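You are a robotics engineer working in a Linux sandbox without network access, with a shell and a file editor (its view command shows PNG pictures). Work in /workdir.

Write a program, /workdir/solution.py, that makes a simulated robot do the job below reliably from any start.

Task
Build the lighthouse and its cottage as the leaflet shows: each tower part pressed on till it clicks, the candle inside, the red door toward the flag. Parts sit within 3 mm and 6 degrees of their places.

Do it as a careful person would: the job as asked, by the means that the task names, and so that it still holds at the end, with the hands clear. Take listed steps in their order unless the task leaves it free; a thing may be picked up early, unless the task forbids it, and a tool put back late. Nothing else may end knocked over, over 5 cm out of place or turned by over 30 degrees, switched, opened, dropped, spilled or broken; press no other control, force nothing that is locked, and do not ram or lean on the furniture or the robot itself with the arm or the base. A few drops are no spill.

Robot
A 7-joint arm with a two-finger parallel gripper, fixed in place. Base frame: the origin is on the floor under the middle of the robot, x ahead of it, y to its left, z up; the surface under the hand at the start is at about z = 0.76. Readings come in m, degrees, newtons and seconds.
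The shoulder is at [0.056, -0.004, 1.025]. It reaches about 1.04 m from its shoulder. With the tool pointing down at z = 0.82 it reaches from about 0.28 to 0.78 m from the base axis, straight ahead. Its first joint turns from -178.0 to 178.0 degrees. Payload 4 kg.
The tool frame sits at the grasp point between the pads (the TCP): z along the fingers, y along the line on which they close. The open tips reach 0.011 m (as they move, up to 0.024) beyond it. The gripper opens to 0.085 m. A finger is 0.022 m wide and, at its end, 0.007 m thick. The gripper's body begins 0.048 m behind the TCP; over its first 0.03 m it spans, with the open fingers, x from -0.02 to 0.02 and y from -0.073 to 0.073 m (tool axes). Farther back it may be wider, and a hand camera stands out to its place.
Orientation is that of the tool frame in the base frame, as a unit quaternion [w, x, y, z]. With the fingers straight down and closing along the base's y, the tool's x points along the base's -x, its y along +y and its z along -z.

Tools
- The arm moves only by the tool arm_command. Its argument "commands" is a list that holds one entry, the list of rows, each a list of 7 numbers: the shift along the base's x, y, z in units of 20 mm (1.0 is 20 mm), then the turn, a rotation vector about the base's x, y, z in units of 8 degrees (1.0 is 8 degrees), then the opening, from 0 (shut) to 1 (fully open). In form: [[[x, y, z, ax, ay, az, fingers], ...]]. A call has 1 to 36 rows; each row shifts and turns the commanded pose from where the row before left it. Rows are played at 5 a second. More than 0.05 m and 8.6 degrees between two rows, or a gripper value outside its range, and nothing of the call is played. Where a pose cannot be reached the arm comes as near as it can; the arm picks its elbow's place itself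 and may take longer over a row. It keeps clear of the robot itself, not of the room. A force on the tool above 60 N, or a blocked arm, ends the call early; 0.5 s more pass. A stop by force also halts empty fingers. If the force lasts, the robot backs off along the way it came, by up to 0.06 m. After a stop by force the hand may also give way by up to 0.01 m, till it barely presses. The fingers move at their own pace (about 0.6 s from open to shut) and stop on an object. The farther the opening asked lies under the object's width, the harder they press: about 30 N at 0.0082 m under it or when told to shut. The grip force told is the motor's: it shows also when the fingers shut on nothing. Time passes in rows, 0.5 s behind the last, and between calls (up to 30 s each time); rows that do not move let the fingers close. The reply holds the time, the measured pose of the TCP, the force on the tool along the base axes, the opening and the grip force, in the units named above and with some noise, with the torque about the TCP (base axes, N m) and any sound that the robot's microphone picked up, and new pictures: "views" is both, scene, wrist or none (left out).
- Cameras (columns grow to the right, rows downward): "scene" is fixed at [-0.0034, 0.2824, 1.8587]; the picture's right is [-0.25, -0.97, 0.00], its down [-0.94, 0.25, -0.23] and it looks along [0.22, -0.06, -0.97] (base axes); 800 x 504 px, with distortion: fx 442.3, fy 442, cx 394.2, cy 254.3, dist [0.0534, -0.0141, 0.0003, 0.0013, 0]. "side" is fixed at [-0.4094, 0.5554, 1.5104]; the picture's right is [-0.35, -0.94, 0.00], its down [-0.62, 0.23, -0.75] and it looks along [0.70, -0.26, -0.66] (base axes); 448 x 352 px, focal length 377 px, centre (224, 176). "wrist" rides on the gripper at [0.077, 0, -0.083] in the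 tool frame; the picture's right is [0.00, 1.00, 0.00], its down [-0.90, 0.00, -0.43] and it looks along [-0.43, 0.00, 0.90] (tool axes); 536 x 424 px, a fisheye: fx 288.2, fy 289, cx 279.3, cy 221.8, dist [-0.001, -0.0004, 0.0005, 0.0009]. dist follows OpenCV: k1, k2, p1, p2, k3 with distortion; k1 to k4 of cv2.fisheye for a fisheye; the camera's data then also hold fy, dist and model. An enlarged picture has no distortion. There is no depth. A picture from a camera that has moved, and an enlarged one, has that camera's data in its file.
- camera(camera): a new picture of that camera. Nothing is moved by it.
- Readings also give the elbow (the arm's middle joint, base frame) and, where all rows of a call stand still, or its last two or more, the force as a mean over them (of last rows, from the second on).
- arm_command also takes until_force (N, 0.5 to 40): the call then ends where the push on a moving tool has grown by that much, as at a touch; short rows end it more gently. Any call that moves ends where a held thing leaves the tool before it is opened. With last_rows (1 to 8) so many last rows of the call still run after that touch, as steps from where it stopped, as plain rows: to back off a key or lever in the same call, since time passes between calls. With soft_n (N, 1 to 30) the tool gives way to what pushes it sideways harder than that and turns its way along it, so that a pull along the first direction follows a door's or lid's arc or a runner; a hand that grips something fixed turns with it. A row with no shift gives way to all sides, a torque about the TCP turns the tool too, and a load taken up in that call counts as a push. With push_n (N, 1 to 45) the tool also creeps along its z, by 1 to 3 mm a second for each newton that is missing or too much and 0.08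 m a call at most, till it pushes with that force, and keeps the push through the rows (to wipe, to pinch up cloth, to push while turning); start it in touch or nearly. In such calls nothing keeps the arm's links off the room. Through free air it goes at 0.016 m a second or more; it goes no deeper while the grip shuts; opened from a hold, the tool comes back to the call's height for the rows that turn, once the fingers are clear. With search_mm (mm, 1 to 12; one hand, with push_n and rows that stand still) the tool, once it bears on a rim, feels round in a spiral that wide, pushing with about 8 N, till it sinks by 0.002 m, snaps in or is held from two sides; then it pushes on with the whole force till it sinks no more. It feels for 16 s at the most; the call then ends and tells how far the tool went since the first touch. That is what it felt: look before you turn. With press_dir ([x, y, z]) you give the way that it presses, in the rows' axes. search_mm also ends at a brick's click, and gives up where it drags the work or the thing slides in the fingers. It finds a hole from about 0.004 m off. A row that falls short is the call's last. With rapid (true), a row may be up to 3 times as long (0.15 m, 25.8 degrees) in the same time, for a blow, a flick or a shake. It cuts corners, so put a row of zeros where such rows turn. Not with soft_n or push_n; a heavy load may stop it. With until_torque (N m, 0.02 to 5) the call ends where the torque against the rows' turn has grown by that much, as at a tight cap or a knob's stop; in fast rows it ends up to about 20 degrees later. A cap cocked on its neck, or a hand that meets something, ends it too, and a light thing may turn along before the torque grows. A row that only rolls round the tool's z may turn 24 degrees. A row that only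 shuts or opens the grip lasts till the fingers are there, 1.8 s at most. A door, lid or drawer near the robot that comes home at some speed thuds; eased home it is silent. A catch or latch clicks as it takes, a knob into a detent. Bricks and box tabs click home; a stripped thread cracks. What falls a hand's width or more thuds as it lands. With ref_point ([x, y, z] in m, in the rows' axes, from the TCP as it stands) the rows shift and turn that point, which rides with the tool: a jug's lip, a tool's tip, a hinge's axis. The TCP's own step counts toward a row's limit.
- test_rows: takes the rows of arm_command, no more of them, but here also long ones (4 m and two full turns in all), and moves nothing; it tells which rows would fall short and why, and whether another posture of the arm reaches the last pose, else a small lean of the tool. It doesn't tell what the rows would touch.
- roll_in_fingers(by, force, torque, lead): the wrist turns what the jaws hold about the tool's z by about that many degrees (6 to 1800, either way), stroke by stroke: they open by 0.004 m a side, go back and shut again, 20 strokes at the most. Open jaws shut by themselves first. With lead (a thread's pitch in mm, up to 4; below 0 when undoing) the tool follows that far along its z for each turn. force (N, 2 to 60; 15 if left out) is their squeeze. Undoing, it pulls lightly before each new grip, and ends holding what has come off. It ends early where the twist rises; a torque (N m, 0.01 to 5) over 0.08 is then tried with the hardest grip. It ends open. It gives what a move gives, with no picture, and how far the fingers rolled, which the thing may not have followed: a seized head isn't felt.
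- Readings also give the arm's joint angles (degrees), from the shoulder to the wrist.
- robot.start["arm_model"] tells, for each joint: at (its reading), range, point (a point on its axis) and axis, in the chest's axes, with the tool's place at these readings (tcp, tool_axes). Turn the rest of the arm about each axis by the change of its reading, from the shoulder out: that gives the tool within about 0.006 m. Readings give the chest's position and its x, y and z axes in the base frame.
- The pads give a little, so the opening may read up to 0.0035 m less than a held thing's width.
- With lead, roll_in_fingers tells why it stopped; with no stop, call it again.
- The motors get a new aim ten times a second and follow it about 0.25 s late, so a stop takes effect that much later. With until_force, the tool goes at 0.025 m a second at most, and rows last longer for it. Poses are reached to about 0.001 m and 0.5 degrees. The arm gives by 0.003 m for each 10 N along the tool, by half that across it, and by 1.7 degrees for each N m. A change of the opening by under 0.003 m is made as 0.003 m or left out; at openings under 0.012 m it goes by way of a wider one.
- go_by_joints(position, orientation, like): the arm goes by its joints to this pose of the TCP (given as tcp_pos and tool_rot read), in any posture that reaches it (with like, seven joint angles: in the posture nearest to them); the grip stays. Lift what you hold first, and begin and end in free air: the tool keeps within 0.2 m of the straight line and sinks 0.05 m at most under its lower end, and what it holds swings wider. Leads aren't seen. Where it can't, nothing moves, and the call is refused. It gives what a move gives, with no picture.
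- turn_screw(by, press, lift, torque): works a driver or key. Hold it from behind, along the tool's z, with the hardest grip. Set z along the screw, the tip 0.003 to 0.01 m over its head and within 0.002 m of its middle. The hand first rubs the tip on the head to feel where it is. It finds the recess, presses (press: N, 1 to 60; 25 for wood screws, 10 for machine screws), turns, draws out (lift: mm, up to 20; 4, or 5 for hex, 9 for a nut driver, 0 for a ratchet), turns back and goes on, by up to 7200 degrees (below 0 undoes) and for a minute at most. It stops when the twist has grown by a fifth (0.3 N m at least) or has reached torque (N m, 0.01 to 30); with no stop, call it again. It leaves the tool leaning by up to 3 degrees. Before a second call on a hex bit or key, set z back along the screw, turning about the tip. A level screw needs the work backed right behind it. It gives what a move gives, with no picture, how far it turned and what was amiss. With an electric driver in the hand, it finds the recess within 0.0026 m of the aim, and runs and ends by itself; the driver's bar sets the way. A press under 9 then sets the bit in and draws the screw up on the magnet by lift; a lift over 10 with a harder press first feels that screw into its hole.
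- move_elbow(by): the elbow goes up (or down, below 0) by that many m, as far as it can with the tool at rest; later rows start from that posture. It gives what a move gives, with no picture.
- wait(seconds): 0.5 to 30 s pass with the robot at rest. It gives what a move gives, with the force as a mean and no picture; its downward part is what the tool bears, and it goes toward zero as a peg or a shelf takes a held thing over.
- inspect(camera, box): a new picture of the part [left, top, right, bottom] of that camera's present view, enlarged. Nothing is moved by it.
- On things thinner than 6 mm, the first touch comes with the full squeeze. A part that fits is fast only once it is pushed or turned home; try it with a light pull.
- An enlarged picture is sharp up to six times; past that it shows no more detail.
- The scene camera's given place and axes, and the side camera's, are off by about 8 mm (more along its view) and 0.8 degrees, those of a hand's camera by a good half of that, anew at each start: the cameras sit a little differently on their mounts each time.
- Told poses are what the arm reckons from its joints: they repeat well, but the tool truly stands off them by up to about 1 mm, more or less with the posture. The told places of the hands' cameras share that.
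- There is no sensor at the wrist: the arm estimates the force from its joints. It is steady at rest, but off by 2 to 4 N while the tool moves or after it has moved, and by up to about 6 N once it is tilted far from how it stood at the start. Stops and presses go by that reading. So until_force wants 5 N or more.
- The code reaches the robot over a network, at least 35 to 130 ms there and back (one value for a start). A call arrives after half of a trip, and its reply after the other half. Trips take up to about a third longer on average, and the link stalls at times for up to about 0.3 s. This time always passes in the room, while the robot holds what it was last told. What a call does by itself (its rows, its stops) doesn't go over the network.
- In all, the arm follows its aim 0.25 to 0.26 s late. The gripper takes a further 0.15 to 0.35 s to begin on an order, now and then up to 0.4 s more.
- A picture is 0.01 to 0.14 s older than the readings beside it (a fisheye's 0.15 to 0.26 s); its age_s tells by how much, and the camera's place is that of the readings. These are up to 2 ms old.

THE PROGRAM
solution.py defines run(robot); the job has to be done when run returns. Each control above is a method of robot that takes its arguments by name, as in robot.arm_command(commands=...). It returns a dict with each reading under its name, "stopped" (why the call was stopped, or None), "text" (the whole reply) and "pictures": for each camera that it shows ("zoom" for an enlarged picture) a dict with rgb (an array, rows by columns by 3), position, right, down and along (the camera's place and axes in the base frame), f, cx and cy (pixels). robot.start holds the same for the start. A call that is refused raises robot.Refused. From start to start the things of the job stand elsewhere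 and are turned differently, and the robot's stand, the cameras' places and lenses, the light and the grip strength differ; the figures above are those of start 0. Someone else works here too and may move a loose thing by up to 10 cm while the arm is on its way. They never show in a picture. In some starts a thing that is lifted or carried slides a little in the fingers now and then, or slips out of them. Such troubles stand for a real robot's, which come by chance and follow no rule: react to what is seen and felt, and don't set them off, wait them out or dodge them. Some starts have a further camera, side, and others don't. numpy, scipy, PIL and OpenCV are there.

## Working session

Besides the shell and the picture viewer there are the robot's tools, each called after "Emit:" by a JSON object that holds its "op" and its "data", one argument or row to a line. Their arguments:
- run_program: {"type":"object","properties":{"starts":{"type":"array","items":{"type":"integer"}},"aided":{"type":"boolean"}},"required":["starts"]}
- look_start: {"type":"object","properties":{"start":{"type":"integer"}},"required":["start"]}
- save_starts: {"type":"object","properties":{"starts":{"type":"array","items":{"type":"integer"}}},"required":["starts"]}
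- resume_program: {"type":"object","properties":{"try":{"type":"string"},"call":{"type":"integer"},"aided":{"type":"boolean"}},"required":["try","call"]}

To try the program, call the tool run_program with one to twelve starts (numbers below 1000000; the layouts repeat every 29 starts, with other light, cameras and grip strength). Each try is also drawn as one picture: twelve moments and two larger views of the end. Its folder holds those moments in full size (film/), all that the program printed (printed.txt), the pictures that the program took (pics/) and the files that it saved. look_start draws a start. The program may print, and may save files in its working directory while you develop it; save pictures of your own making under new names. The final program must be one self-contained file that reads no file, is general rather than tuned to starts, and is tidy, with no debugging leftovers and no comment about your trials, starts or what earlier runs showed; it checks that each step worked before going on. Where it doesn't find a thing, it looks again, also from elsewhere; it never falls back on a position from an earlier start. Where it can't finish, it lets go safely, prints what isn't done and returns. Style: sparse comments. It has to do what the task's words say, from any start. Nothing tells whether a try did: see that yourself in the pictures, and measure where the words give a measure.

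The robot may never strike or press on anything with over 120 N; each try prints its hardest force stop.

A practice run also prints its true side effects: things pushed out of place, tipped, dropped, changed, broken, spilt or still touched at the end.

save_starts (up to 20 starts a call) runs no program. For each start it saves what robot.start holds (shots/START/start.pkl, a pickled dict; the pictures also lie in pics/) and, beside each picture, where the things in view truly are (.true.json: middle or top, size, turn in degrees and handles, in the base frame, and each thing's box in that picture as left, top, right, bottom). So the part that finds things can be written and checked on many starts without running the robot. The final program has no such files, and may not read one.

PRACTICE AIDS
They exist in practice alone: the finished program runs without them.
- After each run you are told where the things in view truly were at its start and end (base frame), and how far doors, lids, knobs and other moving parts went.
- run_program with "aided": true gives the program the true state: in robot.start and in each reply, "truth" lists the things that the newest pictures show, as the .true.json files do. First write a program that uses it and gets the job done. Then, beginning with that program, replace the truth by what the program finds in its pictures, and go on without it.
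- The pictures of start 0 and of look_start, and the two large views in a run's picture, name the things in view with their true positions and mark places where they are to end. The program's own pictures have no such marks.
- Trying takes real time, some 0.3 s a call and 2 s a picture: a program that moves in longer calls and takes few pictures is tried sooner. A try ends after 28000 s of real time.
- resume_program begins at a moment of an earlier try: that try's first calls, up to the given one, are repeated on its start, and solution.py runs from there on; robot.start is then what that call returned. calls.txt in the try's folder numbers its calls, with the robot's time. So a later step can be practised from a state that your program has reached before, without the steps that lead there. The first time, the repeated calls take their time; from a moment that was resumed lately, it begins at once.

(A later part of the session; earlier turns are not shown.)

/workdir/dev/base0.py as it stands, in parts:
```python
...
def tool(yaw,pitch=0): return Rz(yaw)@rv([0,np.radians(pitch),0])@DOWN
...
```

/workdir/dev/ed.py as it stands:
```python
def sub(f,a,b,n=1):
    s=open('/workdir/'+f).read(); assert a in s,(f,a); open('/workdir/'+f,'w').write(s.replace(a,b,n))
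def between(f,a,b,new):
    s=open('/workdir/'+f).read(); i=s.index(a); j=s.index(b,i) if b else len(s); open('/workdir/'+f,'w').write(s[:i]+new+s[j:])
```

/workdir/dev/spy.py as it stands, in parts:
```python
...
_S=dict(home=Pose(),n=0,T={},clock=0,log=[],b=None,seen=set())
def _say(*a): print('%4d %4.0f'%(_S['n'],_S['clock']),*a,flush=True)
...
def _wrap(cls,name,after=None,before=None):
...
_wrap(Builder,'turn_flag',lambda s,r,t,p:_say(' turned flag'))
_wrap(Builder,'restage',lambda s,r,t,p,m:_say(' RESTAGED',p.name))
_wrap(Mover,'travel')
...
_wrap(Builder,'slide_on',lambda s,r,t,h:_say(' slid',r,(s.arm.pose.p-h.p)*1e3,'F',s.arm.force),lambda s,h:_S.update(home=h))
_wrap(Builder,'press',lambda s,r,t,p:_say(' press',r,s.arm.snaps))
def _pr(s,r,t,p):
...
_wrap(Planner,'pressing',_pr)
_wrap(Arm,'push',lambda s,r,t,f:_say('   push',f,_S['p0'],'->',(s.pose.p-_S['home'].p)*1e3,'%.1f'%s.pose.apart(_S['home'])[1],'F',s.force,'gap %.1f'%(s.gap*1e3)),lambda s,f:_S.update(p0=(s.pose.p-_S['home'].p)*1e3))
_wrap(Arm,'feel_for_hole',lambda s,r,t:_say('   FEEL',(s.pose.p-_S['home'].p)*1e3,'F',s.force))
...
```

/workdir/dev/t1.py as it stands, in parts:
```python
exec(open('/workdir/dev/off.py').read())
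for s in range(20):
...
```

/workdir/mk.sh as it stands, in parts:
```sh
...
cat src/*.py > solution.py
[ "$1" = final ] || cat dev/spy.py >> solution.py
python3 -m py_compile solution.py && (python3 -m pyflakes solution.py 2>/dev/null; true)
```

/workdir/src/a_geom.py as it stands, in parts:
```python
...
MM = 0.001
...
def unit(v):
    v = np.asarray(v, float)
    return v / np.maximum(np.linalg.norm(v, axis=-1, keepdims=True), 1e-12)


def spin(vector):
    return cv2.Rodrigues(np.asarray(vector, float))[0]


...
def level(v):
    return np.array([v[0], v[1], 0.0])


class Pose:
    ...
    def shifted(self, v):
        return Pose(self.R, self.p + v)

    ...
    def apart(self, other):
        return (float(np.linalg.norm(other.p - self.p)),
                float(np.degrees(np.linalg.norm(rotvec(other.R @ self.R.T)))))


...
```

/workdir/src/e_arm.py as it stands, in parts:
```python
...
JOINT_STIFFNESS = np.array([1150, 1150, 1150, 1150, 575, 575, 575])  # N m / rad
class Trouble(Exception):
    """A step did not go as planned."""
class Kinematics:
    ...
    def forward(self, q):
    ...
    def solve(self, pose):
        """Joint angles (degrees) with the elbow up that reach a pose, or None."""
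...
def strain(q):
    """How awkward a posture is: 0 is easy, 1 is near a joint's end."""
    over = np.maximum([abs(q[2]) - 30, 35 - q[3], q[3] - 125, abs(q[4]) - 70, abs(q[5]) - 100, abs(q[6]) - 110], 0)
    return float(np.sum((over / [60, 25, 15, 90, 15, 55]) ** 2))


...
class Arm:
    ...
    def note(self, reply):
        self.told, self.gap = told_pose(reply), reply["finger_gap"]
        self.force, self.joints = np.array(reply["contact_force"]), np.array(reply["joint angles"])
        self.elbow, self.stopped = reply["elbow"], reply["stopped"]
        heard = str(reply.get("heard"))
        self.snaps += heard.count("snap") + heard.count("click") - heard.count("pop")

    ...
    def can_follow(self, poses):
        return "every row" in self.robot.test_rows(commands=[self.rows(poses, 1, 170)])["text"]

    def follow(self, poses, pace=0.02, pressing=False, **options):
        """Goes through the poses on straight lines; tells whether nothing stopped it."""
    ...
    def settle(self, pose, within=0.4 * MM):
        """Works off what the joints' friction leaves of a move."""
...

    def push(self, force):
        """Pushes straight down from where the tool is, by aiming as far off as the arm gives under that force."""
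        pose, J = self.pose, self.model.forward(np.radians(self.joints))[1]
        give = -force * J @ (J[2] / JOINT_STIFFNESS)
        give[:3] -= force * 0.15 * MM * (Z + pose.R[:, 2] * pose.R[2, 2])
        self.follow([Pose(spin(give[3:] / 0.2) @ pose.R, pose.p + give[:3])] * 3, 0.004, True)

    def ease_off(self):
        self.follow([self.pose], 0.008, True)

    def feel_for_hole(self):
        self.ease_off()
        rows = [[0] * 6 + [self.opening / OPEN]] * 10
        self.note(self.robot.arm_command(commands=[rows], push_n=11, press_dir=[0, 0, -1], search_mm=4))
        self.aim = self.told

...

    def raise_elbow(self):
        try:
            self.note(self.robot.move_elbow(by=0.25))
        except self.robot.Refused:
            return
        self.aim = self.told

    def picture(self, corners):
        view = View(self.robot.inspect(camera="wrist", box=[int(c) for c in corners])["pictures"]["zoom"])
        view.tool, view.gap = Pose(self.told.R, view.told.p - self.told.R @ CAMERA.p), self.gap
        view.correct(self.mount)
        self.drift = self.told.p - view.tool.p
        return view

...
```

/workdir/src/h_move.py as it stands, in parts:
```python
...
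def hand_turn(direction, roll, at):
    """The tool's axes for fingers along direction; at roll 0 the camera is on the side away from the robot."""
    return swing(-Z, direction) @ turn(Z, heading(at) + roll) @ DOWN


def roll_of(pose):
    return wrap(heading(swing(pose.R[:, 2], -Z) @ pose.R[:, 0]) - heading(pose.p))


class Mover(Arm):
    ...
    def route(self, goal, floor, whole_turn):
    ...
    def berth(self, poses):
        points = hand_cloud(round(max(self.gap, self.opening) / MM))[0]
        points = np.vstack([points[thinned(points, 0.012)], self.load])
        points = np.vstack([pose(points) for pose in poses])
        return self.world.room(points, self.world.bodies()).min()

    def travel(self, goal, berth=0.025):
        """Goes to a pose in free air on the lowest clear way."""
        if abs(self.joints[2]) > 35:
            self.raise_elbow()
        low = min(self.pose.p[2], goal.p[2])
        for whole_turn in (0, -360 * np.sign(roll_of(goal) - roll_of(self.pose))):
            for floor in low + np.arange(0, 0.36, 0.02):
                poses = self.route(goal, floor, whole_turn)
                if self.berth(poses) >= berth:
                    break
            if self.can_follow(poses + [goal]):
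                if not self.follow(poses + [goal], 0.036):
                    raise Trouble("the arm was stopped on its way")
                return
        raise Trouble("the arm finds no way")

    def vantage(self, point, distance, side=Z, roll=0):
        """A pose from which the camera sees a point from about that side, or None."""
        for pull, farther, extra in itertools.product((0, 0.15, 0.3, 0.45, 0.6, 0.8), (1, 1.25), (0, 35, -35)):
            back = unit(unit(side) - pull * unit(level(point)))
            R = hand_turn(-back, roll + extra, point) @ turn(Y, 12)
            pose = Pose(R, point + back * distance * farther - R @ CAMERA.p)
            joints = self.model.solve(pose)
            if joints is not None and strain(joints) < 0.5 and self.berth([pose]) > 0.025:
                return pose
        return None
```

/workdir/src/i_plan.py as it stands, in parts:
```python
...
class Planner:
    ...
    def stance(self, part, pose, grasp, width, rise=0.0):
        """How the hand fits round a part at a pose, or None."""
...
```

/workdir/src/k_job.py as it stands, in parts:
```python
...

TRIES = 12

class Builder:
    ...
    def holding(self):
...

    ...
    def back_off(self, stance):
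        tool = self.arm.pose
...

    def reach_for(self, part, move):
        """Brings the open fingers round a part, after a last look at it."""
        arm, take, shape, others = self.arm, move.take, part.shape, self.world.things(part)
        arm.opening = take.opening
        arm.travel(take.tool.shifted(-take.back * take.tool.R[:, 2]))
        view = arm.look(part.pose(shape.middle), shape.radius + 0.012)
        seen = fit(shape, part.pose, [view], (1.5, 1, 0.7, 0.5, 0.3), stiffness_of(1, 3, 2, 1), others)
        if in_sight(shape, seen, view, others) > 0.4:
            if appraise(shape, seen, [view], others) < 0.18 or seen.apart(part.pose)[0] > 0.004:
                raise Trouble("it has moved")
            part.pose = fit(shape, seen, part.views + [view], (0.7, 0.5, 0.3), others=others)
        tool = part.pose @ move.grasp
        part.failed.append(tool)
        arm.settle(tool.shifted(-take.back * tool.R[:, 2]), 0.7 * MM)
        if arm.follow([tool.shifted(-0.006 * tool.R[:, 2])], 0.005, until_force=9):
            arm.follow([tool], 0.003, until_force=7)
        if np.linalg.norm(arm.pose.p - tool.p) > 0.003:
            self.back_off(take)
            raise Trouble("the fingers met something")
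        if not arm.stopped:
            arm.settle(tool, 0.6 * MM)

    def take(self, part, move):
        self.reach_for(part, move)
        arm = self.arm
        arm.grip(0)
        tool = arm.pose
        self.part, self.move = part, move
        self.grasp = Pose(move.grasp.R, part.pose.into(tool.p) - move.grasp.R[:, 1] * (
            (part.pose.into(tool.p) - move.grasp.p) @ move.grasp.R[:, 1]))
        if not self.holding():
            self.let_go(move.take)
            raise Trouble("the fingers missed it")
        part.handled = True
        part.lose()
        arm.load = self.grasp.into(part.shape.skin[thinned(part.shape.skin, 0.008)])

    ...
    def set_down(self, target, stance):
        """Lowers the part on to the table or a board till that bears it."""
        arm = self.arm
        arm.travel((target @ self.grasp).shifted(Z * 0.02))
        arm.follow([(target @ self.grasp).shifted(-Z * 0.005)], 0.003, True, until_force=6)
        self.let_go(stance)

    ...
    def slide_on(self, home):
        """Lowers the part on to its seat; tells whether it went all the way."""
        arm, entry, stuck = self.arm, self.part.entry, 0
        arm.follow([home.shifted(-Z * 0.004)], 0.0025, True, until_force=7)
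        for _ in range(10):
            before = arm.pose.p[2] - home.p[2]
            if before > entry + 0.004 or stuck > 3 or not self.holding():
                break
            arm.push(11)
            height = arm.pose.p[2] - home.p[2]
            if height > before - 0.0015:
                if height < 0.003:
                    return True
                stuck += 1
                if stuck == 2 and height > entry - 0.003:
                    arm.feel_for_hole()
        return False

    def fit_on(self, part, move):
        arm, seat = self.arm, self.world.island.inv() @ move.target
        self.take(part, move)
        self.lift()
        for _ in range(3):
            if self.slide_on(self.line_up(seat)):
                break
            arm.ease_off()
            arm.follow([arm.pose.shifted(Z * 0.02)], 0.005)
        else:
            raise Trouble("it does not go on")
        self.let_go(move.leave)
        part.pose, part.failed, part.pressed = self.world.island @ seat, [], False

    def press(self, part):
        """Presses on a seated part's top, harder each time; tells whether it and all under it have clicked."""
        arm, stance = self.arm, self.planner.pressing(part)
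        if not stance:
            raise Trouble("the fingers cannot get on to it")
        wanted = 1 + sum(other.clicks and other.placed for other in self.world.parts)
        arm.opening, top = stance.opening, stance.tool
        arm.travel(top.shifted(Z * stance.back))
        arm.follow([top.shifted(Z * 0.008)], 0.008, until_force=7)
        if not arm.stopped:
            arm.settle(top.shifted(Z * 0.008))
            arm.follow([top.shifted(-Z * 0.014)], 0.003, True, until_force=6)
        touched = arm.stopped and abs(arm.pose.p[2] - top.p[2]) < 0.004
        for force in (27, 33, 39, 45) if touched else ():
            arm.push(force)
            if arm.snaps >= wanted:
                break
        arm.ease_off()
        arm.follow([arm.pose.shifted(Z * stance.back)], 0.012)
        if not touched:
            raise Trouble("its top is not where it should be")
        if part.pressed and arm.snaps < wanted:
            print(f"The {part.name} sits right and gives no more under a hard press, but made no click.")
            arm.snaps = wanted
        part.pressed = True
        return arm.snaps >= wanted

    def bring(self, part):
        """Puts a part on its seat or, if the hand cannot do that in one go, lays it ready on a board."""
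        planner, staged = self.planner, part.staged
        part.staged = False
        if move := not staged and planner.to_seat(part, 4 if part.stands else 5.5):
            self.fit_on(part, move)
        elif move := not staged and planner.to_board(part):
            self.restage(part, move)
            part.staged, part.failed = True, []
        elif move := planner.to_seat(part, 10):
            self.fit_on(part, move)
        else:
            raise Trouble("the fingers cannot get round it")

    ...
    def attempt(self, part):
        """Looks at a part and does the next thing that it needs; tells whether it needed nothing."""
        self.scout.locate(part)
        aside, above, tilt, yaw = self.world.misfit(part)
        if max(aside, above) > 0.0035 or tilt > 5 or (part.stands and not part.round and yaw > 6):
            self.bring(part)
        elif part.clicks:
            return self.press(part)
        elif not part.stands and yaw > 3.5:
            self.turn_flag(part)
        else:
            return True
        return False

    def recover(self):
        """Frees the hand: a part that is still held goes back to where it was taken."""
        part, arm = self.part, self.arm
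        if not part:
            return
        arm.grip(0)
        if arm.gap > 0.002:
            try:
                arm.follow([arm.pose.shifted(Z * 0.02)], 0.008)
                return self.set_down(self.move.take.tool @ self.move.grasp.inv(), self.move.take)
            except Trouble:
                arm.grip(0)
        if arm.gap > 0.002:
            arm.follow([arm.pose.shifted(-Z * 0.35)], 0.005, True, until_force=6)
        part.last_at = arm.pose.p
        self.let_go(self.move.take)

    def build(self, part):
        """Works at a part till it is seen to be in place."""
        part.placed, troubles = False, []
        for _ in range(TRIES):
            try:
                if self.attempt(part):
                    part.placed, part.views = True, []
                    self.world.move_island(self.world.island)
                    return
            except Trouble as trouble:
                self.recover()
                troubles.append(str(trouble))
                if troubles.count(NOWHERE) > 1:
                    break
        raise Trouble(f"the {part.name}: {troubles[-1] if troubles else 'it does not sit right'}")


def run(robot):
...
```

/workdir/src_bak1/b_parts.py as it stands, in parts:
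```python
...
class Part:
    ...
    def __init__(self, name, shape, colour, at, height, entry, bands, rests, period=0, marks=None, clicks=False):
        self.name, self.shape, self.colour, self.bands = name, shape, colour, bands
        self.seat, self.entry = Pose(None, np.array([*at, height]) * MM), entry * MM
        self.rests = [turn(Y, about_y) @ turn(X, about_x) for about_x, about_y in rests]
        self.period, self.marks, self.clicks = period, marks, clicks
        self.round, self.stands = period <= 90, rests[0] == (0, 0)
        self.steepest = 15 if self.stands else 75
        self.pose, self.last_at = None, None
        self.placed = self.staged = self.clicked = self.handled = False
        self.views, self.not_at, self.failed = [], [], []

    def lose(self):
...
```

```bash
cd /workdir && cp -r src src_bak2 && cat > /tmp/e.py <<'EOF'
import sys; sys.path.insert(0,'/workdir/dev')
from ed import *
sub('src/e_arm.py','''    over = np.maximum([abs(q[2]) - 30, 35 - q[3], q[3] - 125, abs(q[4]) - 70, abs(q[5]) - 100, abs(q[6]) - 110], 0)
    return float(np.sum((over / [60, 25, 15, 90, 15, 55]) ** 2))
''','''    over = [17 - q[1], abs(q[2]) - 30, 35 - q[3], q[3] - 125, abs(q[4]) - 70, abs(q[5]) - 100, abs(q[6]) - 110]
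    return float(np.sum((np.maximum(over, 0) / [12, 60, 25, 15, 90, 15, 55]) ** 2))
''')
between('src/e_arm.py','    def push(self, force):','    def ease_off(self):','''    def creep(self, way, length):
        """Goes on in a direction till something is in the way, aiming so little ahead that it is pushed only lightly."""
        aim, start, gone = self.aim.shifted(-self.drift), self.pose.p, 0
        while True:
            before, ahead = gone, min(gone + 0.007, length)
            self.follow([aim.shifted(way * ahead)], 0.0016, True)
            gone = (self.pose.p - start) @ way
            if ahead == length or gone < before + 0.003:
                return

    def push(self, pose, force):
        """Pushes straight down at a pose, by aiming as far off as the arm gives under that force."""
        J = self.model.forward(np.radians(self.joints))[1]
        give = -force * J @ (J[2] / JOINT_STIFFNESS)
        give[:3] -= force * 0.15 * MM * (Z + pose.R[:, 2] * pose.R[2, 2])
        self.follow([Pose(spin(give[3:] / 0.2) @ pose.R, pose.p + give[:3])] * 3, 0.004, True)

''')
between('src/e_arm.py','    def raise_elbow(self):','    def picture(self, corners):','''    def repose(self, control, **arguments):
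        """Changes the arm's posture by one of the robot's own controls, which may refuse."""
        try:
            self.note(control(**arguments))
        except self.robot.Refused:
            return
        self.aim = self.told

''')
between('src/h_move.py','    def travel(self, goal, berth=0.025):','    def vantage(','''    def untwist(self):
        """Rises clear of everything and takes up the arm's plain posture."""
        at = 0.55 * unit(level(self.pose.p)) + Z * (self.world.table + 0.44)
        pose = Pose(hand_turn(-Z, 0, at), at)
        joints = self.model.solve(pose)
        self.follow([Pose(self.pose.R, level(self.pose.p) + Z * at[2])], 0.03)
        if joints is not None and self.pose.p[2] > at[2] - 0.06:
            x, y, z, w = Rotation.from_matrix(pose.R).as_quat().tolist()
            self.repose(self.robot.go_by_joints, position=at.tolist(), orientation=[w, x, y, z], like=joints.tolist())

    def find_way(self, goal):
        """The lowest clear way to a pose that the arm can follow, or None."""
        low = min(self.pose.p[2], goal.p[2])
        for whole_turn in (0, -360 * np.sign(roll_of(goal) - roll_of(self.pose))):
            for floor in low + np.arange(0, 0.36, 0.02):
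                poses = self.route(goal, floor, whole_turn)
                if self.berth(poses) >= 0.025:
                    break
            if self.can_follow(poses + [goal]):
                return poses + [goal]
        return None

    def travel(self, goal):
        if abs(self.joints[2]) > 35:
            self.repose(self.robot.move_elbow, by=0.25)
        poses = self.find_way(goal)
        if not poses:
            self.untwist()
            poses = self.find_way(goal)
        if not poses:
            raise Trouble("the arm finds no way")
        if not self.follow(poses, 0.036):
            raise Trouble("the arm was stopped on its way")

''')
sub('src/h_move.py','itertools.product((0, 0.15, 0.3, 0.45, 0.6, 0.8), (1, 1.25), (0, 35, -35)):','itertools.product((0, 0.15, -0.2, 0.3, -0.4, 0.45, 0.6, 0.8), (1, 1.25),\n                                                      (0, 35, -35)):')

between('src/k_job.py','        arm.settle(tool.shifted(-take.back * tool.R[:, 2]), 0.7 * MM)','    def take(self, part, move):','''        way = tool.R[:, 2]
        near = tool.shifted(-0.006 * way)
        arm.settle(tool.shifted(-take.back * way), 0.7 * MM)
        if not arm.follow([near], 0.005, until_force=9):
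            arm.creep(way, (near.p - arm.pose.p) @ way)
        if arm.pose.apart(near)[0] < 0.003:
            arm.settle(near, 0.6 * MM)
            arm.creep(way, (tool.p - arm.pose.p) @ way)
        if arm.pose.apart(tool)[0] > 0.0035:
            self.back_off(take)
            raise Trouble("the fingers met something")

''')
sub('src/k_job.py','''        arm.follow([(target @ self.grasp).shifted(-Z * 0.005)], 0.003, True, until_force=6)
''','''        arm.creep(-Z, 0.023)
''')
between('src/k_job.py','        arm, entry, stuck = self.arm, self.part.entry, 0','    def fit_on(','''        arm, entry = self.arm, self.part.entry
        for second_time in (False, True):
            arm.creep(-Z, arm.pose.p[2] - home.p[2] + 0.003)
            height = arm.pose.p[2] - home.p[2]
            if height < 0.003:
                return True
            if second_time or height > entry + 0.004 or not self.holding():
                return False
            arm.ease_off()
            if height > entry - 0.003:
                arm.feel_for_hole()

''')
between('src/k_job.py','        arm.follow([top.shifted(Z * 0.008)], 0.008, until_force=7)','    def bring(','''        if arm.follow([top.shifted(Z * 0.008)], 0.008, until_force=9):
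            arm.settle(top.shifted(Z * 0.008))
        arm.creep(-Z, arm.pose.p[2] - top.p[2] + 0.006)
        touched = abs(arm.pose.p[2] - top.p[2]) < 0.004
        for force in (27, 33, 39, 45) if touched else ():
            arm.push(Pose(top.R, level(top.p) + Z * arm.pose.p[2]), force)
            if arm.snaps >= wanted:
                break
        arm.ease_off()
        arm.follow([arm.pose.shifted(Z * stance.back)], 0.012)
        if not touched:
            raise Trouble("its top is not where it should be")
        part.presses += 1
        return arm.snaps >= wanted

''')
sub('src/k_job.py','''            arm.follow([arm.pose.shifted(-Z * 0.35)], 0.005, True, until_force=6)
''','''            arm.follow([arm.pose.shifted(-Z * 0.35)], 0.005, True, until_force=6)
            arm.creep(-Z, 0.012)
''')
sub('src/k_job.py','TRIES = 12','TRIES = 20')
EOF
python3 /tmp/e.py; grep -n 'pressed\|raise_elbow\|berth=' src/*.py
```

```text
src/b_parts.py:97:        self.placed = self.staged = self.pressed = self.handled = False
src/k_job.py:166:        part.pose, part.failed, part.pressed = self.world.island @ seat, [], False
```

```bash
cd /workdir && cat > /tmp/e.py <<'EOF'
import sys; sys.path.insert(0,'/workdir/dev')
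from ed import *
sub('src/b_parts.py','''        self.placed = self.staged = self.pressed = self.handled = False
''','''        self.placed = self.staged = self.clicked = self.handled = False
        self.presses = 0
''')
sub('src/k_job.py','''        part.pose, part.failed, part.pressed = self.world.island @ seat, [], False''','''        part.pose, part.failed, part.presses = self.world.island @ seat, [], 0''')
sub('src/k_job.py','''"""Presses on a seated part's top, harder each time; tells whether it and all under it have clicked."""''','''"""Presses on a seated part's top, harder each time, till it clicks."""''')
sub('src/k_job.py','''wanted = 1 + sum(other.clicks and other.placed for other in self.world.parts)''','''wanted = 1 + sum(other.clicked for other in self.world.parts if other is not part)''')
sub('src/k_job.py','''        part.presses += 1
        return arm.snaps >= wanted
''','''        part.clicked, part.presses = arm.snaps >= wanted, part.presses + 1
''')
sub('src/k_job.py','''        elif part.clicks:
            return self.press(part)
''','''        elif part.clicks:
            self.press(part)
            return part.clicked or part.presses >= 3
''')
sub('src/k_job.py','''tells whether it needed nothing."""''','''tells whether no more is to be done to it."""''')
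between('src/k_job.py','    except Trouble as trouble:\n        print(f"Stopped',None,'''    except Trouble as trouble:
        print(f"Stopped, {trouble}.")
    for part in parts:
        if not part.placed:
            print(f"Not in place: the {part.name}.")
        elif part.clicks and not part.clicked:
            print(f"In place, but not heard to click: the {part.name}.")
''')
sub('dev/spy.py','''_wrap(Builder,'press',lambda s,r,t,p:_say(' press',r,s.arm.snaps))''','''_wrap(Builder,'press',lambda s,r,t,p:_say(' press',p.clicked,s.arm.snaps))
_wrap(Mover,'untwist',lambda s,r,t:_say(' UNTWIST',s.joints.round()))
_wrap(Arm,'creep',lambda s,r,t,w,l:traceback.extract_stack()[-3].name!='reach_for' and _say('   creep',(s.pose.p-_S['home'].p)*1e3,'%.1f'%s.pose.apart(_S['home'])[1],'F',s.force))''')
sub('dev/spy.py','''_wrap(Arm,'push',lambda s,r,t,f:''','''_wrap(Arm,'push',lambda s,r,t,p,f:''')
sub('dev/spy.py','''lambda s,f:_S.update(p0''','''lambda s,p,f:_S.update(p0''')
sub('dev/spy.py','''_wrap(Builder,'restage',''','''_wrap(Builder,'set_down',None,lambda s,t,st:_S.update(home=t@s.grasp))
_wrap(Builder,'restage',''')
EOF
python3 /tmp/e.py; ./mk.sh; cat dev/sum.py; cat dev/log.sh
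```

```text
import sys,glob,re
for r in sorted(glob.glob(f'/workdir/runs/{sys.argv[1]}*'),key=lambda r:(r.split('_')[0],int(r.split('start')[1]))):
    L=[l for l in open(r+'/printed.txt').read().split('\n') if l.strip()]
    print('##',r.split('/')[-1])
    for l in L:
        show=re.search('TROUBLE|LOST|RESTAGED|AGAIN|END|FINAL|Stopped|Error|REFUSED|slid False|island False|pop|thud|stop: [^N]|scan|FEEL|HEARD|no click|push (33|39|45)|refit False|gauge False|missing \\[.[^]]|boards [^2]|holder False|NONE|press False',l)
        m=re.search(r'grasp change \[(.*?)\] \[(.*?)\] (\S+)',l)
        if m and (max(abs(float(x)) for x in m[1].split())>2.5 or max(abs(float(x)) for x in m[2].split())>3 or float(m[3])<.3): show=True
        m=re.search(r'confirm .* True d\[(.*?)\] .*yaw \S+ (?:\(old\) )?(\S+)',l)
        if m and (max(abs(float(x)) for x in m[1].split())>3.5 or float(m[2])<.35): show=True
        if show: print(re.sub(' +',' ',l)[:int(sys.argv[2]) if len(sys.argv)>2 else 135])
#!/bin/sh
# short log of a run
grep -v '^$' /workdir/runs/$1/printed.txt | cut -c1-${2:-160}
```

Emit:
{"op": "run_program", "data": {
  "starts": [12,14,16,3,9,10,8,5,0,2],
  "aided": true
}}

```text
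start 12: the program ran to its end; ended at 891 s after 564 calls; force stops 0; side effects: none; picture: runs/022_start12/film.png
truly, at the start (base frame, m): rocky island middle [0.492, 0.431, 0.78], turned -42.0 degrees; battery candle middle [0.673, 0.165, 0.785], turned -44.0 degrees; white cottage middle [0.721, 0.07, 0.787], turned 126.0 degrees; blue cottage roof middle [0.586, 0.138, 0.782], turned 89.0 degrees; yellow flag pole middle [0.66, 0.198, 0.773], turned -104.0 degrees; large white storey middle [0.248, 0.635, 0.788], turned 147.0 degrees; large red storey middle [0.182, 0.534, 0.788], turned 35.0 degrees; small white storey middle [0.218, 0.721, 0.788], turned 38.0 degrees; small red storey middle [0.272, 0.483, 0.788], turned 53.0 degrees; blue gallery middle [0.098, 0.622, 0.781], turned 44.0 degrees; clear lantern middle [0.671, 0.309, 0.788], turned 42.0 degrees; red dome middle [0.589, 0.261, 0.786], turned 133.0 degrees; cottage board middle [0.698, 0.164, 0.775], turned -45.0 degrees
truly, at the end (base frame, m): rocky island middle [0.449, 0.397, 0.78], turned -41.0 degrees; battery candle middle [0.421, 0.438, 0.957], turned -11.0 degrees; white cottage middle [0.49, 0.37, 0.808], turned -41.0 degrees; blue cottage roof middle [0.49, 0.37, 0.833], turned 139.0 degrees; yellow flag pole middle [0.441, 0.338, 0.822], turned -41.0 degrees; large white storey middle [0.421, 0.438, 0.814], turned 135.0 degrees; large red storey middle [0.421, 0.438, 0.846], turned 9.0 degrees; small white storey middle [0.421, 0.438, 0.878], turned 49.0 degrees; small red storey middle [0.421, 0.438, 0.91], turned 41.0 degrees; blue gallery middle [0.421, 0.438, 0.935], turned 19.0 degrees; clear lantern middle [0.421, 0.438, 0.96], turned 62.0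 degrees; red dome middle [0.421, 0.438, 0.99], turned -134.0 degrees; lighthouse leaflet middle [0.664, 0.565, 0.893], turned -45.0 degrees; cottage board middle [0.698, 0.164, 0.775], turned -45.0 degrees; tower board middle [0.257, 0.611, 0.764], turned -50.0 degrees

start 14: the program ran to its end; ended at 868 s after 590 calls; force stops 0; side effects: none; picture: runs/022_start14/film.png
truly, at the start (base frame, m): rocky island middle [0.321, 0.409, 0.78], turned 122.0 degrees; battery candle middle [0.429, 0.259, 0.78], turned 51.0 degrees; white cottage middle [0.669, 0.262, 0.787], turned -67.0 degrees; blue cottage roof middle [0.61, 0.056, 0.782], turned -36.0 degrees; yellow flag pole middle [0.699, 0.192, 0.773], turned -82.0 degrees; large white storey middle [0.222, 0.62, 0.788], turned -53.0 degrees; large red storey middle [0.026, 0.612, 0.788], turned -1.0 degrees; small white storey middle [0.128, 0.751, 0.788], turned -45.0 degrees; small red storey middle [0.093, 0.52, 0.787], turned -1.0 degrees; blue gallery middle [0.139, 0.656, 0.781], turned -45.0 degrees; clear lantern middle [0.466, 0.201, 0.788], turned -21.0 degrees; red dome middle [0.536, 0.164, 0.788], turned -147.0 degrees
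truly, at the end (base frame, m): rocky island middle [0.321, 0.41, 0.78], turned 122.0 degrees; battery candle middle [0.337, 0.362, 0.957], turned 145.0 degrees; white cottage middle [0.291, 0.448, 0.808], turned 122.0 degrees; blue cottage roof middle [0.291, 0.448, 0.833], turned -58.0 degrees; yellow flag pole middle [0.347, 0.464, 0.822], turned 121.0 degrees; large white storey middle [0.337, 0.362, 0.814], turned -59.0 degrees; large red storey middle [0.337, 0.362, 0.846], turned -44.0 degrees; small white storey middle [0.337, 0.362, 0.878], turned -59.0 degrees; small red storey middle [0.337, 0.362, 0.91], turned 3.0 degrees; blue gallery middle [0.337, 0.362, 0.935], turned -75.0 degrees; clear lantern middle [0.337, 0.362, 0.96], turned -2.0 degrees; red dome middle [0.337, 0.362, 0.99], turned -120.0 degrees; lighthouse leaflet middle [0.558, 0.601, 0.893], turned -45.0 degrees; tower board middle [0.139, 0.656, 0.764], turned -45.0 degrees; cottage board middle [0.59, 0.194, 0.775], turned -52.0 degrees; striped menu card middle [0.274, 0.848, 0.802], turned -10.0 degrees

start 16: the program ran to its end; ended at 529 s after 316 calls; force stops 0; side effects: none; picture: runs/022_start16/film.png
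truly, at the start (base frame, m): rocky island middle [0.367, 0.469, 0.78], turned -49.0 degrees; battery candle middle [0.614, 0.246, 0.785], turned 17.0 degrees; white cottage middle [0.502, 0.225, 0.787], turned -140.0 degrees; blue cottage roof middle [0.484, 0.315, 0.78], turned 35.0 degrees; yellow flag pole middle [0.787, 0.231, 0.764], turned 134.0 degrees; large white storey middle [0.272, 0.658, 0.788], turned -50.0 degrees; large red storey middle [0.012, 0.705, 0.785], turned -69.0 degrees; small white storey middle [0.098, 0.603, 0.786], turned -155.0 degrees; small red storey middle [0.212, 0.59, 0.788], turned 96.0 degrees; blue gallery middle [0.185, 0.7, 0.781], turned -46.0 degrees; clear lantern middle [0.7, 0.122, 0.786], turned 145.0 degrees; red dome middle [0.59, 0.177, 0.788], turned -73.0 degrees; cottage board middle [0.62, 0.245, 0.775], turned -45.0 degrees
truly, at the end (base frame, m): rocky island middle [0.367, 0.469, 0.78], turned -49.0 degrees; battery candle middle [0.613, 0.246, 0.785], turned 17.0 degrees; white cottage middle [0.404, 0.436, 0.808], turned -49.0 degrees; blue cottage roof middle [0.483, 0.316, 0.779], turned 37.0 degrees; yellow flag pole middle [0.787, 0.231, 0.764], turned 134.0 degrees; large white storey middle [0.272, 0.658, 0.788], turned -50.0 degrees; large red storey middle [0.012, 0.705, 0.785], turned -69.0 degrees; small white storey middle [0.098, 0.603, 0.786], turned -155.0 degrees; small red storey middle [0.212, 0.59, 0.788], turned 96.0 degrees; blue gallery middle [0.185, 0.7, 0.781], turned -46.0 degrees; clear lantern middle [0.699, 0.121, 0.786], turned 148.0 degrees; red dome middle [0.589, 0.177, 0.788], turned -73.0 degrees; cottage board middle [0.619, 0.245, 0.775], turned -45.0 degrees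; striped menu card middle [0.871, 0.3, 0.799], turned -76.0 degrees; wrapped lifebuoy biscuit middle [0.977, 0.218, 0.831], turned -74.0 degrees; wrapped lifebuoy biscuit middle [0.977, 0.219, 0.813], turned -77.0 degrees

start 3: the program ran to its end; ended at 852 s after 554 calls; force stops 0; side effects: none; picture: runs/022_start3/film.png
truly, at the start (base frame, m): rocky island middle [0.484, 0.365, 0.78], turned 48.0 degrees; battery candle middle [0.72, 0.292, 0.785], turned -4.0 degrees; white cottage middle [0.75, 0.169, 0.787], turned -10.0 degrees; blue cottage roof middle [0.716, 0.009, 0.782], turned 163.0 degrees; yellow flag pole middle [0.84, 0.027, 0.764], turned 174.0 degrees; large white storey middle [0.34, 0.561, 0.788], turned -102.0 degrees; large red storey middle [0.185, 0.524, 0.788], turned -112.0 degrees; small white storey middle [0.365, 0.46, 0.786], turned -131.0 degrees; small red storey middle [0.113, 0.57, 0.786], turned 151.0 degrees; blue gallery middle [0.266, 0.643, 0.781], turned -13.0 degrees; clear lantern middle [0.534, 0.147, 0.784], turned -12.0 degrees; red dome middle [0.662, 0.248, 0.788], turned 56.0 degrees; cottage board middle [0.726, 0.14, 0.775], turned -45.0 degrees
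truly, at the end (base frame, m): rocky island middle [0.484, 0.365, 0.78], turned 48.0 degrees; battery candle middle [0.443, 0.337, 0.957], turned 15.0 degrees; white cottage middle [0.512, 0.406, 0.808], turned 49.0 degrees; blue cottage roof middle [0.512, 0.405, 0.833], turned 49.0 degrees; yellow flag pole middle [0.543, 0.357, 0.822], turned 50.0 degrees; large white storey middle [0.443, 0.337, 0.814], turned -131.0 degrees; large red storey middle [0.443, 0.337, 0.846], turned -154.0 degrees; small white storey middle [0.443, 0.337, 0.878], turned 138.0 degrees; small red storey middle [0.443, 0.337, 0.91], turned 130.0 degrees; blue gallery middle [0.443, 0.337, 0.935], turned -40.0 degrees; clear lantern middle [0.443, 0.337, 0.96], turned 8.0 degrees; red dome middle [0.443, 0.337, 0.99], turned 75.0 degrees; lighthouse leaflet middle [0.7, 0.53, 0.893], turned -45.0 degrees; cottage board middle [0.726, 0.14, 0.775], turned -45.0 degrees; tower board middle [0.285, 0.594, 0.764], turned -41.0 degrees

start 9: the program ran to its end; ended at 916 s after 608 calls; force stops 0; side effects: none; picture: runs/022_start9/film.png
truly, at the start (base frame, m): rocky island middle [0.505, 0.349, 0.78], turned 140.0 degrees; battery candle middle [0.606, 0.103, 0.785], turned -120.0 degrees; white cottage middle [0.769, 0.139, 0.787], turned 78.0 degrees; blue cottage roof middle [0.788, 0.013, 0.782], turned 170.0 degrees; yellow flag pole middle [0.891, 0.105, 0.764], turned 119.0 degrees; large white storey middle [0.414, 0.517, 0.787], turned -70.0 degrees; large red storey middle [0.128, 0.614, 0.788], turned 63.0 degrees; small white storey middle [0.233, 0.673, 0.788], turned -92.0 degrees; small red storey middle [0.163, 0.545, 0.788], turned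 -127.0 degrees; blue gallery middle [0.309, 0.579, 0.781], turned -170.0 degrees; clear lantern middle [0.72, 0.252, 0.788], turned -127.0 degrees; red dome middle [0.673, 0.094, 0.788], turned -45.0 degrees; cottage board middle [0.726, 0.14, 0.775], turned -45.0 degrees
truly, at the end (base frame, m): rocky island middle [0.505, 0.349, 0.78], turned 140.0 degrees; battery candle middle [0.534, 0.309, 0.957], turned -100.0 degrees; white cottage middle [0.463, 0.376, 0.808], turned 140.0 degrees; blue cottage roof middle [0.464, 0.376, 0.833], turned 140.0 degrees; yellow flag pole middle [0.512, 0.408, 0.822], turned 139.0 degrees; large white storey middle [0.534, 0.309, 0.813], turned -131.0 degrees; large red storey middle [0.534, 0.309, 0.846], turned 23.0 degrees; small white storey middle [0.534, 0.309, 0.878], turned -131.0 degrees; small red storey middle [0.534, 0.309, 0.91], turned -150.0 degrees; blue gallery middle [0.534, 0.309, 0.935], turned 164.0 degrees; clear lantern middle [0.534, 0.309, 0.959], turned -107.0 degrees; red dome middle [0.534, 0.309, 0.99], turned -26.0 degrees; lighthouse leaflet middle [0.7, 0.53, 0.893], turned -45.0 degrees; tower board middle [0.28, 0.585, 0.764], turned -45.0 degrees; cottage board middle [0.725, 0.14, 0.775], turned -45.0 degrees

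start 10: the program ran to its end; ended at 918 s after 610 calls; force stops 0; side effects: none; picture: runs/022_start10/film.png
truly, at the start (base frame, m): rocky island middle [0.526, 0.442, 0.78], turned -43.0 degrees; battery candle middle [0.74, 0.036, 0.785], turned 54.0 degrees; white cottage middle [0.781, 0.302, 0.787], turned 88.0 degrees; blue cottage roof middle [0.708, 0.21, 0.782], turned 87.0 degrees; yellow flag pole middle [0.86, 0.128, 0.766], turned -82.0 degrees; large white storey middle [0.382, 0.605, 0.788], turned 119.0 degrees; large red storey middle [0.347, 0.527, 0.785], turned -38.0 degrees; small white storey middle [0.227, 0.792, 0.788], turned 158.0 degrees; small red storey middle [0.292, 0.579, 0.788], turned -46.0 degrees; blue gallery middle [0.193, 0.639, 0.781], turned 160.0 degrees; clear lantern middle [0.644, 0.274, 0.788], turned 95.0 degrees; red dome middle [0.634, 0.116, 0.785], turned 6.0 degrees
truly, at the end (base frame, m): rocky island middle [0.526, 0.442, 0.78], turned -43.0 degrees; battery candle middle [0.499, 0.484, 0.957], turned 100.0 degrees; white cottage middle [0.565, 0.412, 0.808], turned -43.0 degrees; blue cottage roof middle [0.566, 0.412, 0.833], turned 136.0 degrees; yellow flag pole middle [0.515, 0.383, 0.822], turned -45.0 degrees; large white storey middle [0.499, 0.484, 0.814], turned 137.0 degrees; large red storey middle [0.499, 0.484, 0.846], turned -114.0 degrees; small white storey middle [0.499, 0.484, 0.878], turned 137.0 degrees; small red storey middle [0.499, 0.484, 0.91], turned -59.0 degrees; blue gallery middle [0.499, 0.484, 0.935], turned 138.0 degrees; clear lantern middle [0.499, 0.484, 0.96], turned 111.0 degrees; red dome middle [0.499, 0.484, 0.99], turned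 4.0 degrees; lighthouse leaflet middle [0.7, 0.601, 0.893], turned -45.0 degrees; cottage board middle [0.726, 0.21, 0.775], turned -45.0 degrees; tower board middle [0.282, 0.674, 0.764], turned -46.0 degrees

start 8: the program ran to its end; ended at 994 s after 667 calls; force stops 0; side effects: none; picture: runs/022_start8/film.png
truly, at the start (base frame, m): rocky island middle [0.369, 0.513, 0.78], turned -47.0 degrees; battery candle middle [0.613, 0.242, 0.785], turned -54.0 degrees; white cottage middle [0.553, 0.432, 0.787], turned -65.0 degrees; blue cottage roof middle [0.643, 0.165, 0.781], turned -104.0 degrees; yellow flag pole middle [0.629, 0.362, 0.77], turned 92.0 degrees; large white storey middle [0.26, 0.709, 0.788], turned -42.0 degrees; large red storey middle [0.016, 0.717, 0.788], turned -65.0 degrees; small white storey middle [0.161, 0.783, 0.788], turned 101.0 degrees; small red storey middle [0.208, 0.612, 0.788], turned 124.0 degrees; blue gallery middle [0.116, 0.656, 0.781], turned 122.0 degrees; clear lantern middle [0.533, 0.314, 0.788], turned 36.0 degrees; red dome middle [0.502, 0.206, 0.788], turned 1.0 degrees
truly, at the end (base frame, m): rocky island middle [0.369, 0.513, 0.78], turned -47.0 degrees; battery candle middle [0.345, 0.556, 0.957], turned -10.0 degrees; white cottage middle [0.407, 0.481, 0.808], turned -48.0 degrees; blue cottage roof middle [0.407, 0.481, 0.833], turned -48.0 degrees; yellow flag pole middle [0.354, 0.455, 0.822], turned -47.0 degrees; large white storey middle [0.345, 0.556, 0.814], turned -47.0 degrees; large red storey middle [0.345, 0.556, 0.846], turned -99.0 degrees; small white storey middle [0.345, 0.556, 0.878], turned 44.0 degrees; small red storey middle [0.345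, 0.556, 0.91], turned 107.0 degrees; blue gallery middle [0.345, 0.556, 0.935], turned 106.0 degrees; clear lantern middle [0.345, 0.556, 0.96], turned 64.0 degrees; red dome middle [0.345, 0.556, 0.99], turned 44.0 degrees; cottage board middle [0.561, 0.283, 0.775], turned -49.0 degrees; lighthouse leaflet middle [0.558, 0.672, 0.893], turned -45.0 degrees; tower board middle [0.164, 0.715, 0.764], turned -42.0 degrees

start 5: the program ran to its end; ended at 864 s after 587 calls; force stops 0; side effects: none; picture: runs/022_start5/film.png
truly, at the start (base frame, m): rocky island middle [0.422, 0.428, 0.78], turned -44.0 degrees; battery candle middle [0.6, 0.164, 0.785], turned -63.0 degrees; white cottage middle [0.703, 0.277, 0.787], turned -128.0 degrees; blue cottage roof middle [0.717, 0.111, 0.782], turned -49.0 degrees; yellow flag pole middle [0.689, 0.339, 0.772], turned 149.0 degrees; large white storey middle [0.181, 0.583, 0.788], turned 116.0 degrees; large red storey middle [0.129, 0.712, 0.788], turned 91.0 degrees; small white storey middle [0.088, 0.636, 0.788], turned 130.0 degrees; small red storey middle [0.3, 0.545, 0.786], turned 59.0 degrees; blue gallery middle [0.217, 0.667, 0.781], turned -44.0 degrees; clear lantern middle [0.594, 0.308, 0.788], turned -80.0 degrees; red dome middle [0.638, 0.047, 0.786], turned -40.0 degrees; tower board middle [0.217, 0.667, 0.764], turned -44.0 degrees
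truly, at the end (base frame, m): rocky island middle [0.422, 0.428, 0.78], turned -44.0 degrees; battery candle middle [0.396, 0.471, 0.957], turned -33.0 degrees; white cottage middle [0.461, 0.398, 0.808], turned -44.0 degrees; blue cottage roof middle [0.461, 0.398, 0.833], turned -45.0 degrees; yellow flag pole middle [0.41, 0.369, 0.822], turned -47.0 degrees; large white storey middle [0.396, 0.471, 0.813], turned 136.0 degrees; large red storey middle [0.396, 0.471, 0.846], turned 61.0 degrees; small white storey middle [0.396, 0.471, 0.878], turned 135.0 degrees; small red storey middle [0.396, 0.471, 0.91], turned 0.0 degrees; blue gallery middle [0.396, 0.471, 0.935], turned -73.0 degrees; clear lantern middle [0.396, 0.471, 0.959], turned -65.0 degrees; red dome middle [0.396, 0.471, 0.99], turned -41.0 degrees; lighthouse leaflet middle [0.629, 0.601, 0.893], turned -45.0 degrees; cottage board middle [0.67, 0.194, 0.775], turned -42.0 degrees; tower board middle [0.217, 0.667, 0.764], turned -44.0 degrees

start 0: the program ran to its end; ended at 868 s after 586 calls; force stops 0; side effects: none; picture: runs/022_start0/film.png
truly, at the start (base frame, m): rocky island middle [0.407, 0.308, 0.78], turned -50.0 degrees; battery candle middle [0.672, 0.184, 0.785], turned 149.0 degrees; white cottage middle [0.725, 0.123, 0.787], turned 138.0 degrees; blue cottage roof middle [0.629, -0.065, 0.782], turned 73.0 degrees; yellow flag pole middle [0.625, 0.124, 0.773], turned -46.0 degrees; large white storey middle [0.283, 0.545, 0.788], turned -46.0 degrees; large red storey middle [0.043, 0.581, 0.788], turned 36.0 degrees; small white storey middle [0.118, 0.691, 0.786], turned 85.0 degrees; small red storey middle [0.144, 0.446, 0.788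], turned 69.0 degrees; blue gallery middle [0.188, 0.557, 0.781], turned -46.0 degrees; clear lantern middle [0.584, 0.168, 0.788], turned -144.0 degrees; red dome middle [0.571, 0.047, 0.788], turned 141.0 degrees; cottage board middle [0.635, 0.092, 0.775], turned -45.0 degrees
truly, at the end (base frame, m): rocky island middle [0.407, 0.308, 0.78], turned -50.0 degrees; battery candle middle [0.385, 0.352, 0.957], turned 175.0 degrees; white cottage middle [0.444, 0.274, 0.808], turned -50.0 degrees; blue cottage roof middle [0.444, 0.274, 0.833], turned 130.0 degrees; yellow flag pole middle [0.39, 0.25, 0.822], turned -50.0 degrees; large white storey middle [0.385, 0.352, 0.814], turned -50.0 degrees; large red storey middle [0.385, 0.352, 0.846], turned -15.0 degrees; small white storey middle [0.385, 0.352, 0.878], turned 39.0 degrees; small red storey middle [0.385, 0.352, 0.91], turned 34.0 degrees; blue gallery middle [0.385, 0.352, 0.935], turned -81.0 degrees; clear lantern middle [0.385, 0.352, 0.96], turned -119.0 degrees; red dome middle [0.385, 0.352, 0.99], turned -179.0 degrees; cottage board middle [0.635, 0.092, 0.775], turned -45.0 degrees; lighthouse leaflet middle [0.594, 0.495, 0.893], turned -45.0 degrees; tower board middle [0.188, 0.557, 0.764], turned -46.0 degrees

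start 2: the program ran to its end; ended at 928 s after 590 calls; force stops 0; side effects: none; picture: runs/022_start2/film.png
truly, at the start (base frame, m): rocky island middle [0.373, 0.472, 0.78], turned -45.0 degrees; battery candle middle [0.425, 0.252, 0.785], turned -173.0 degrees; white cottage middle [0.556, 0.271, 0.787], turned 146.0 degrees; blue cottage roof middle [0.64, 0.078, 0.779], turned 42.0 degrees; yellow flag pole middle [0.663, 0.16, 0.773], turned -138.0 degrees; large white storey middle [0.229, 0.631, 0.788], turned -50.0 degrees; large red storey middle [0.167, 0.532, 0.788], turned -135.0 degrees; small white storey middle [0.101, 0.723, 0.788], turned -102.0 degrees; small red storey middle [0.095, 0.591, 0.788], turned -149.0 degrees; blue gallery middle [0.135, 0.65, 0.781], turned -50.0 degrees; clear lantern middle [0.562, 0.372, 0.788], turned -72.0 degrees; red dome middle [0.666, 0.236, 0.788], turned -53.0 degrees; cottage board middle [0.578, 0.221, 0.775], turned -47.0 degrees; lighthouse leaflet middle [0.558, 0.601, 0.893], turned -45.0 degrees
truly, at the end (base frame, m): rocky island middle [0.375, 0.464, 0.78], turned -46.0 degrees; battery candle middle [0.349, 0.507, 0.957], turned -147.0 degrees; white cottage middle [0.413, 0.433, 0.808], turned -46.0 degrees; blue cottage roof middle [0.413, 0.433, 0.833], turned 134.0 degrees; yellow flag pole middle [0.361, 0.406, 0.822], turned -48.0 degrees; large white storey middle [0.35, 0.507, 0.813], turned -51.0 degrees; large red storey middle [0.35, 0.507, 0.846], turned -150.0 degrees; small white storey middle [0.35, 0.507, 0.878], turned -136.0 degrees; small red storey middle [0.35, 0.507, 0.91], turned -165.0 degrees; blue gallery middle [0.35, 0.507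, 0.935], turned -66.0 degrees; clear lantern middle [0.35, 0.507, 0.959], turned -44.0 degrees; red dome middle [0.35, 0.507, 0.99], turned 36.0 degrees; lighthouse leaflet middle [0.558, 0.601, 0.893], turned -45.0 degrees; cottage board middle [0.578, 0.221, 0.775], turned -47.0 degrees; tower board middle [0.135, 0.65, 0.764], turned -50.0 degrees
```

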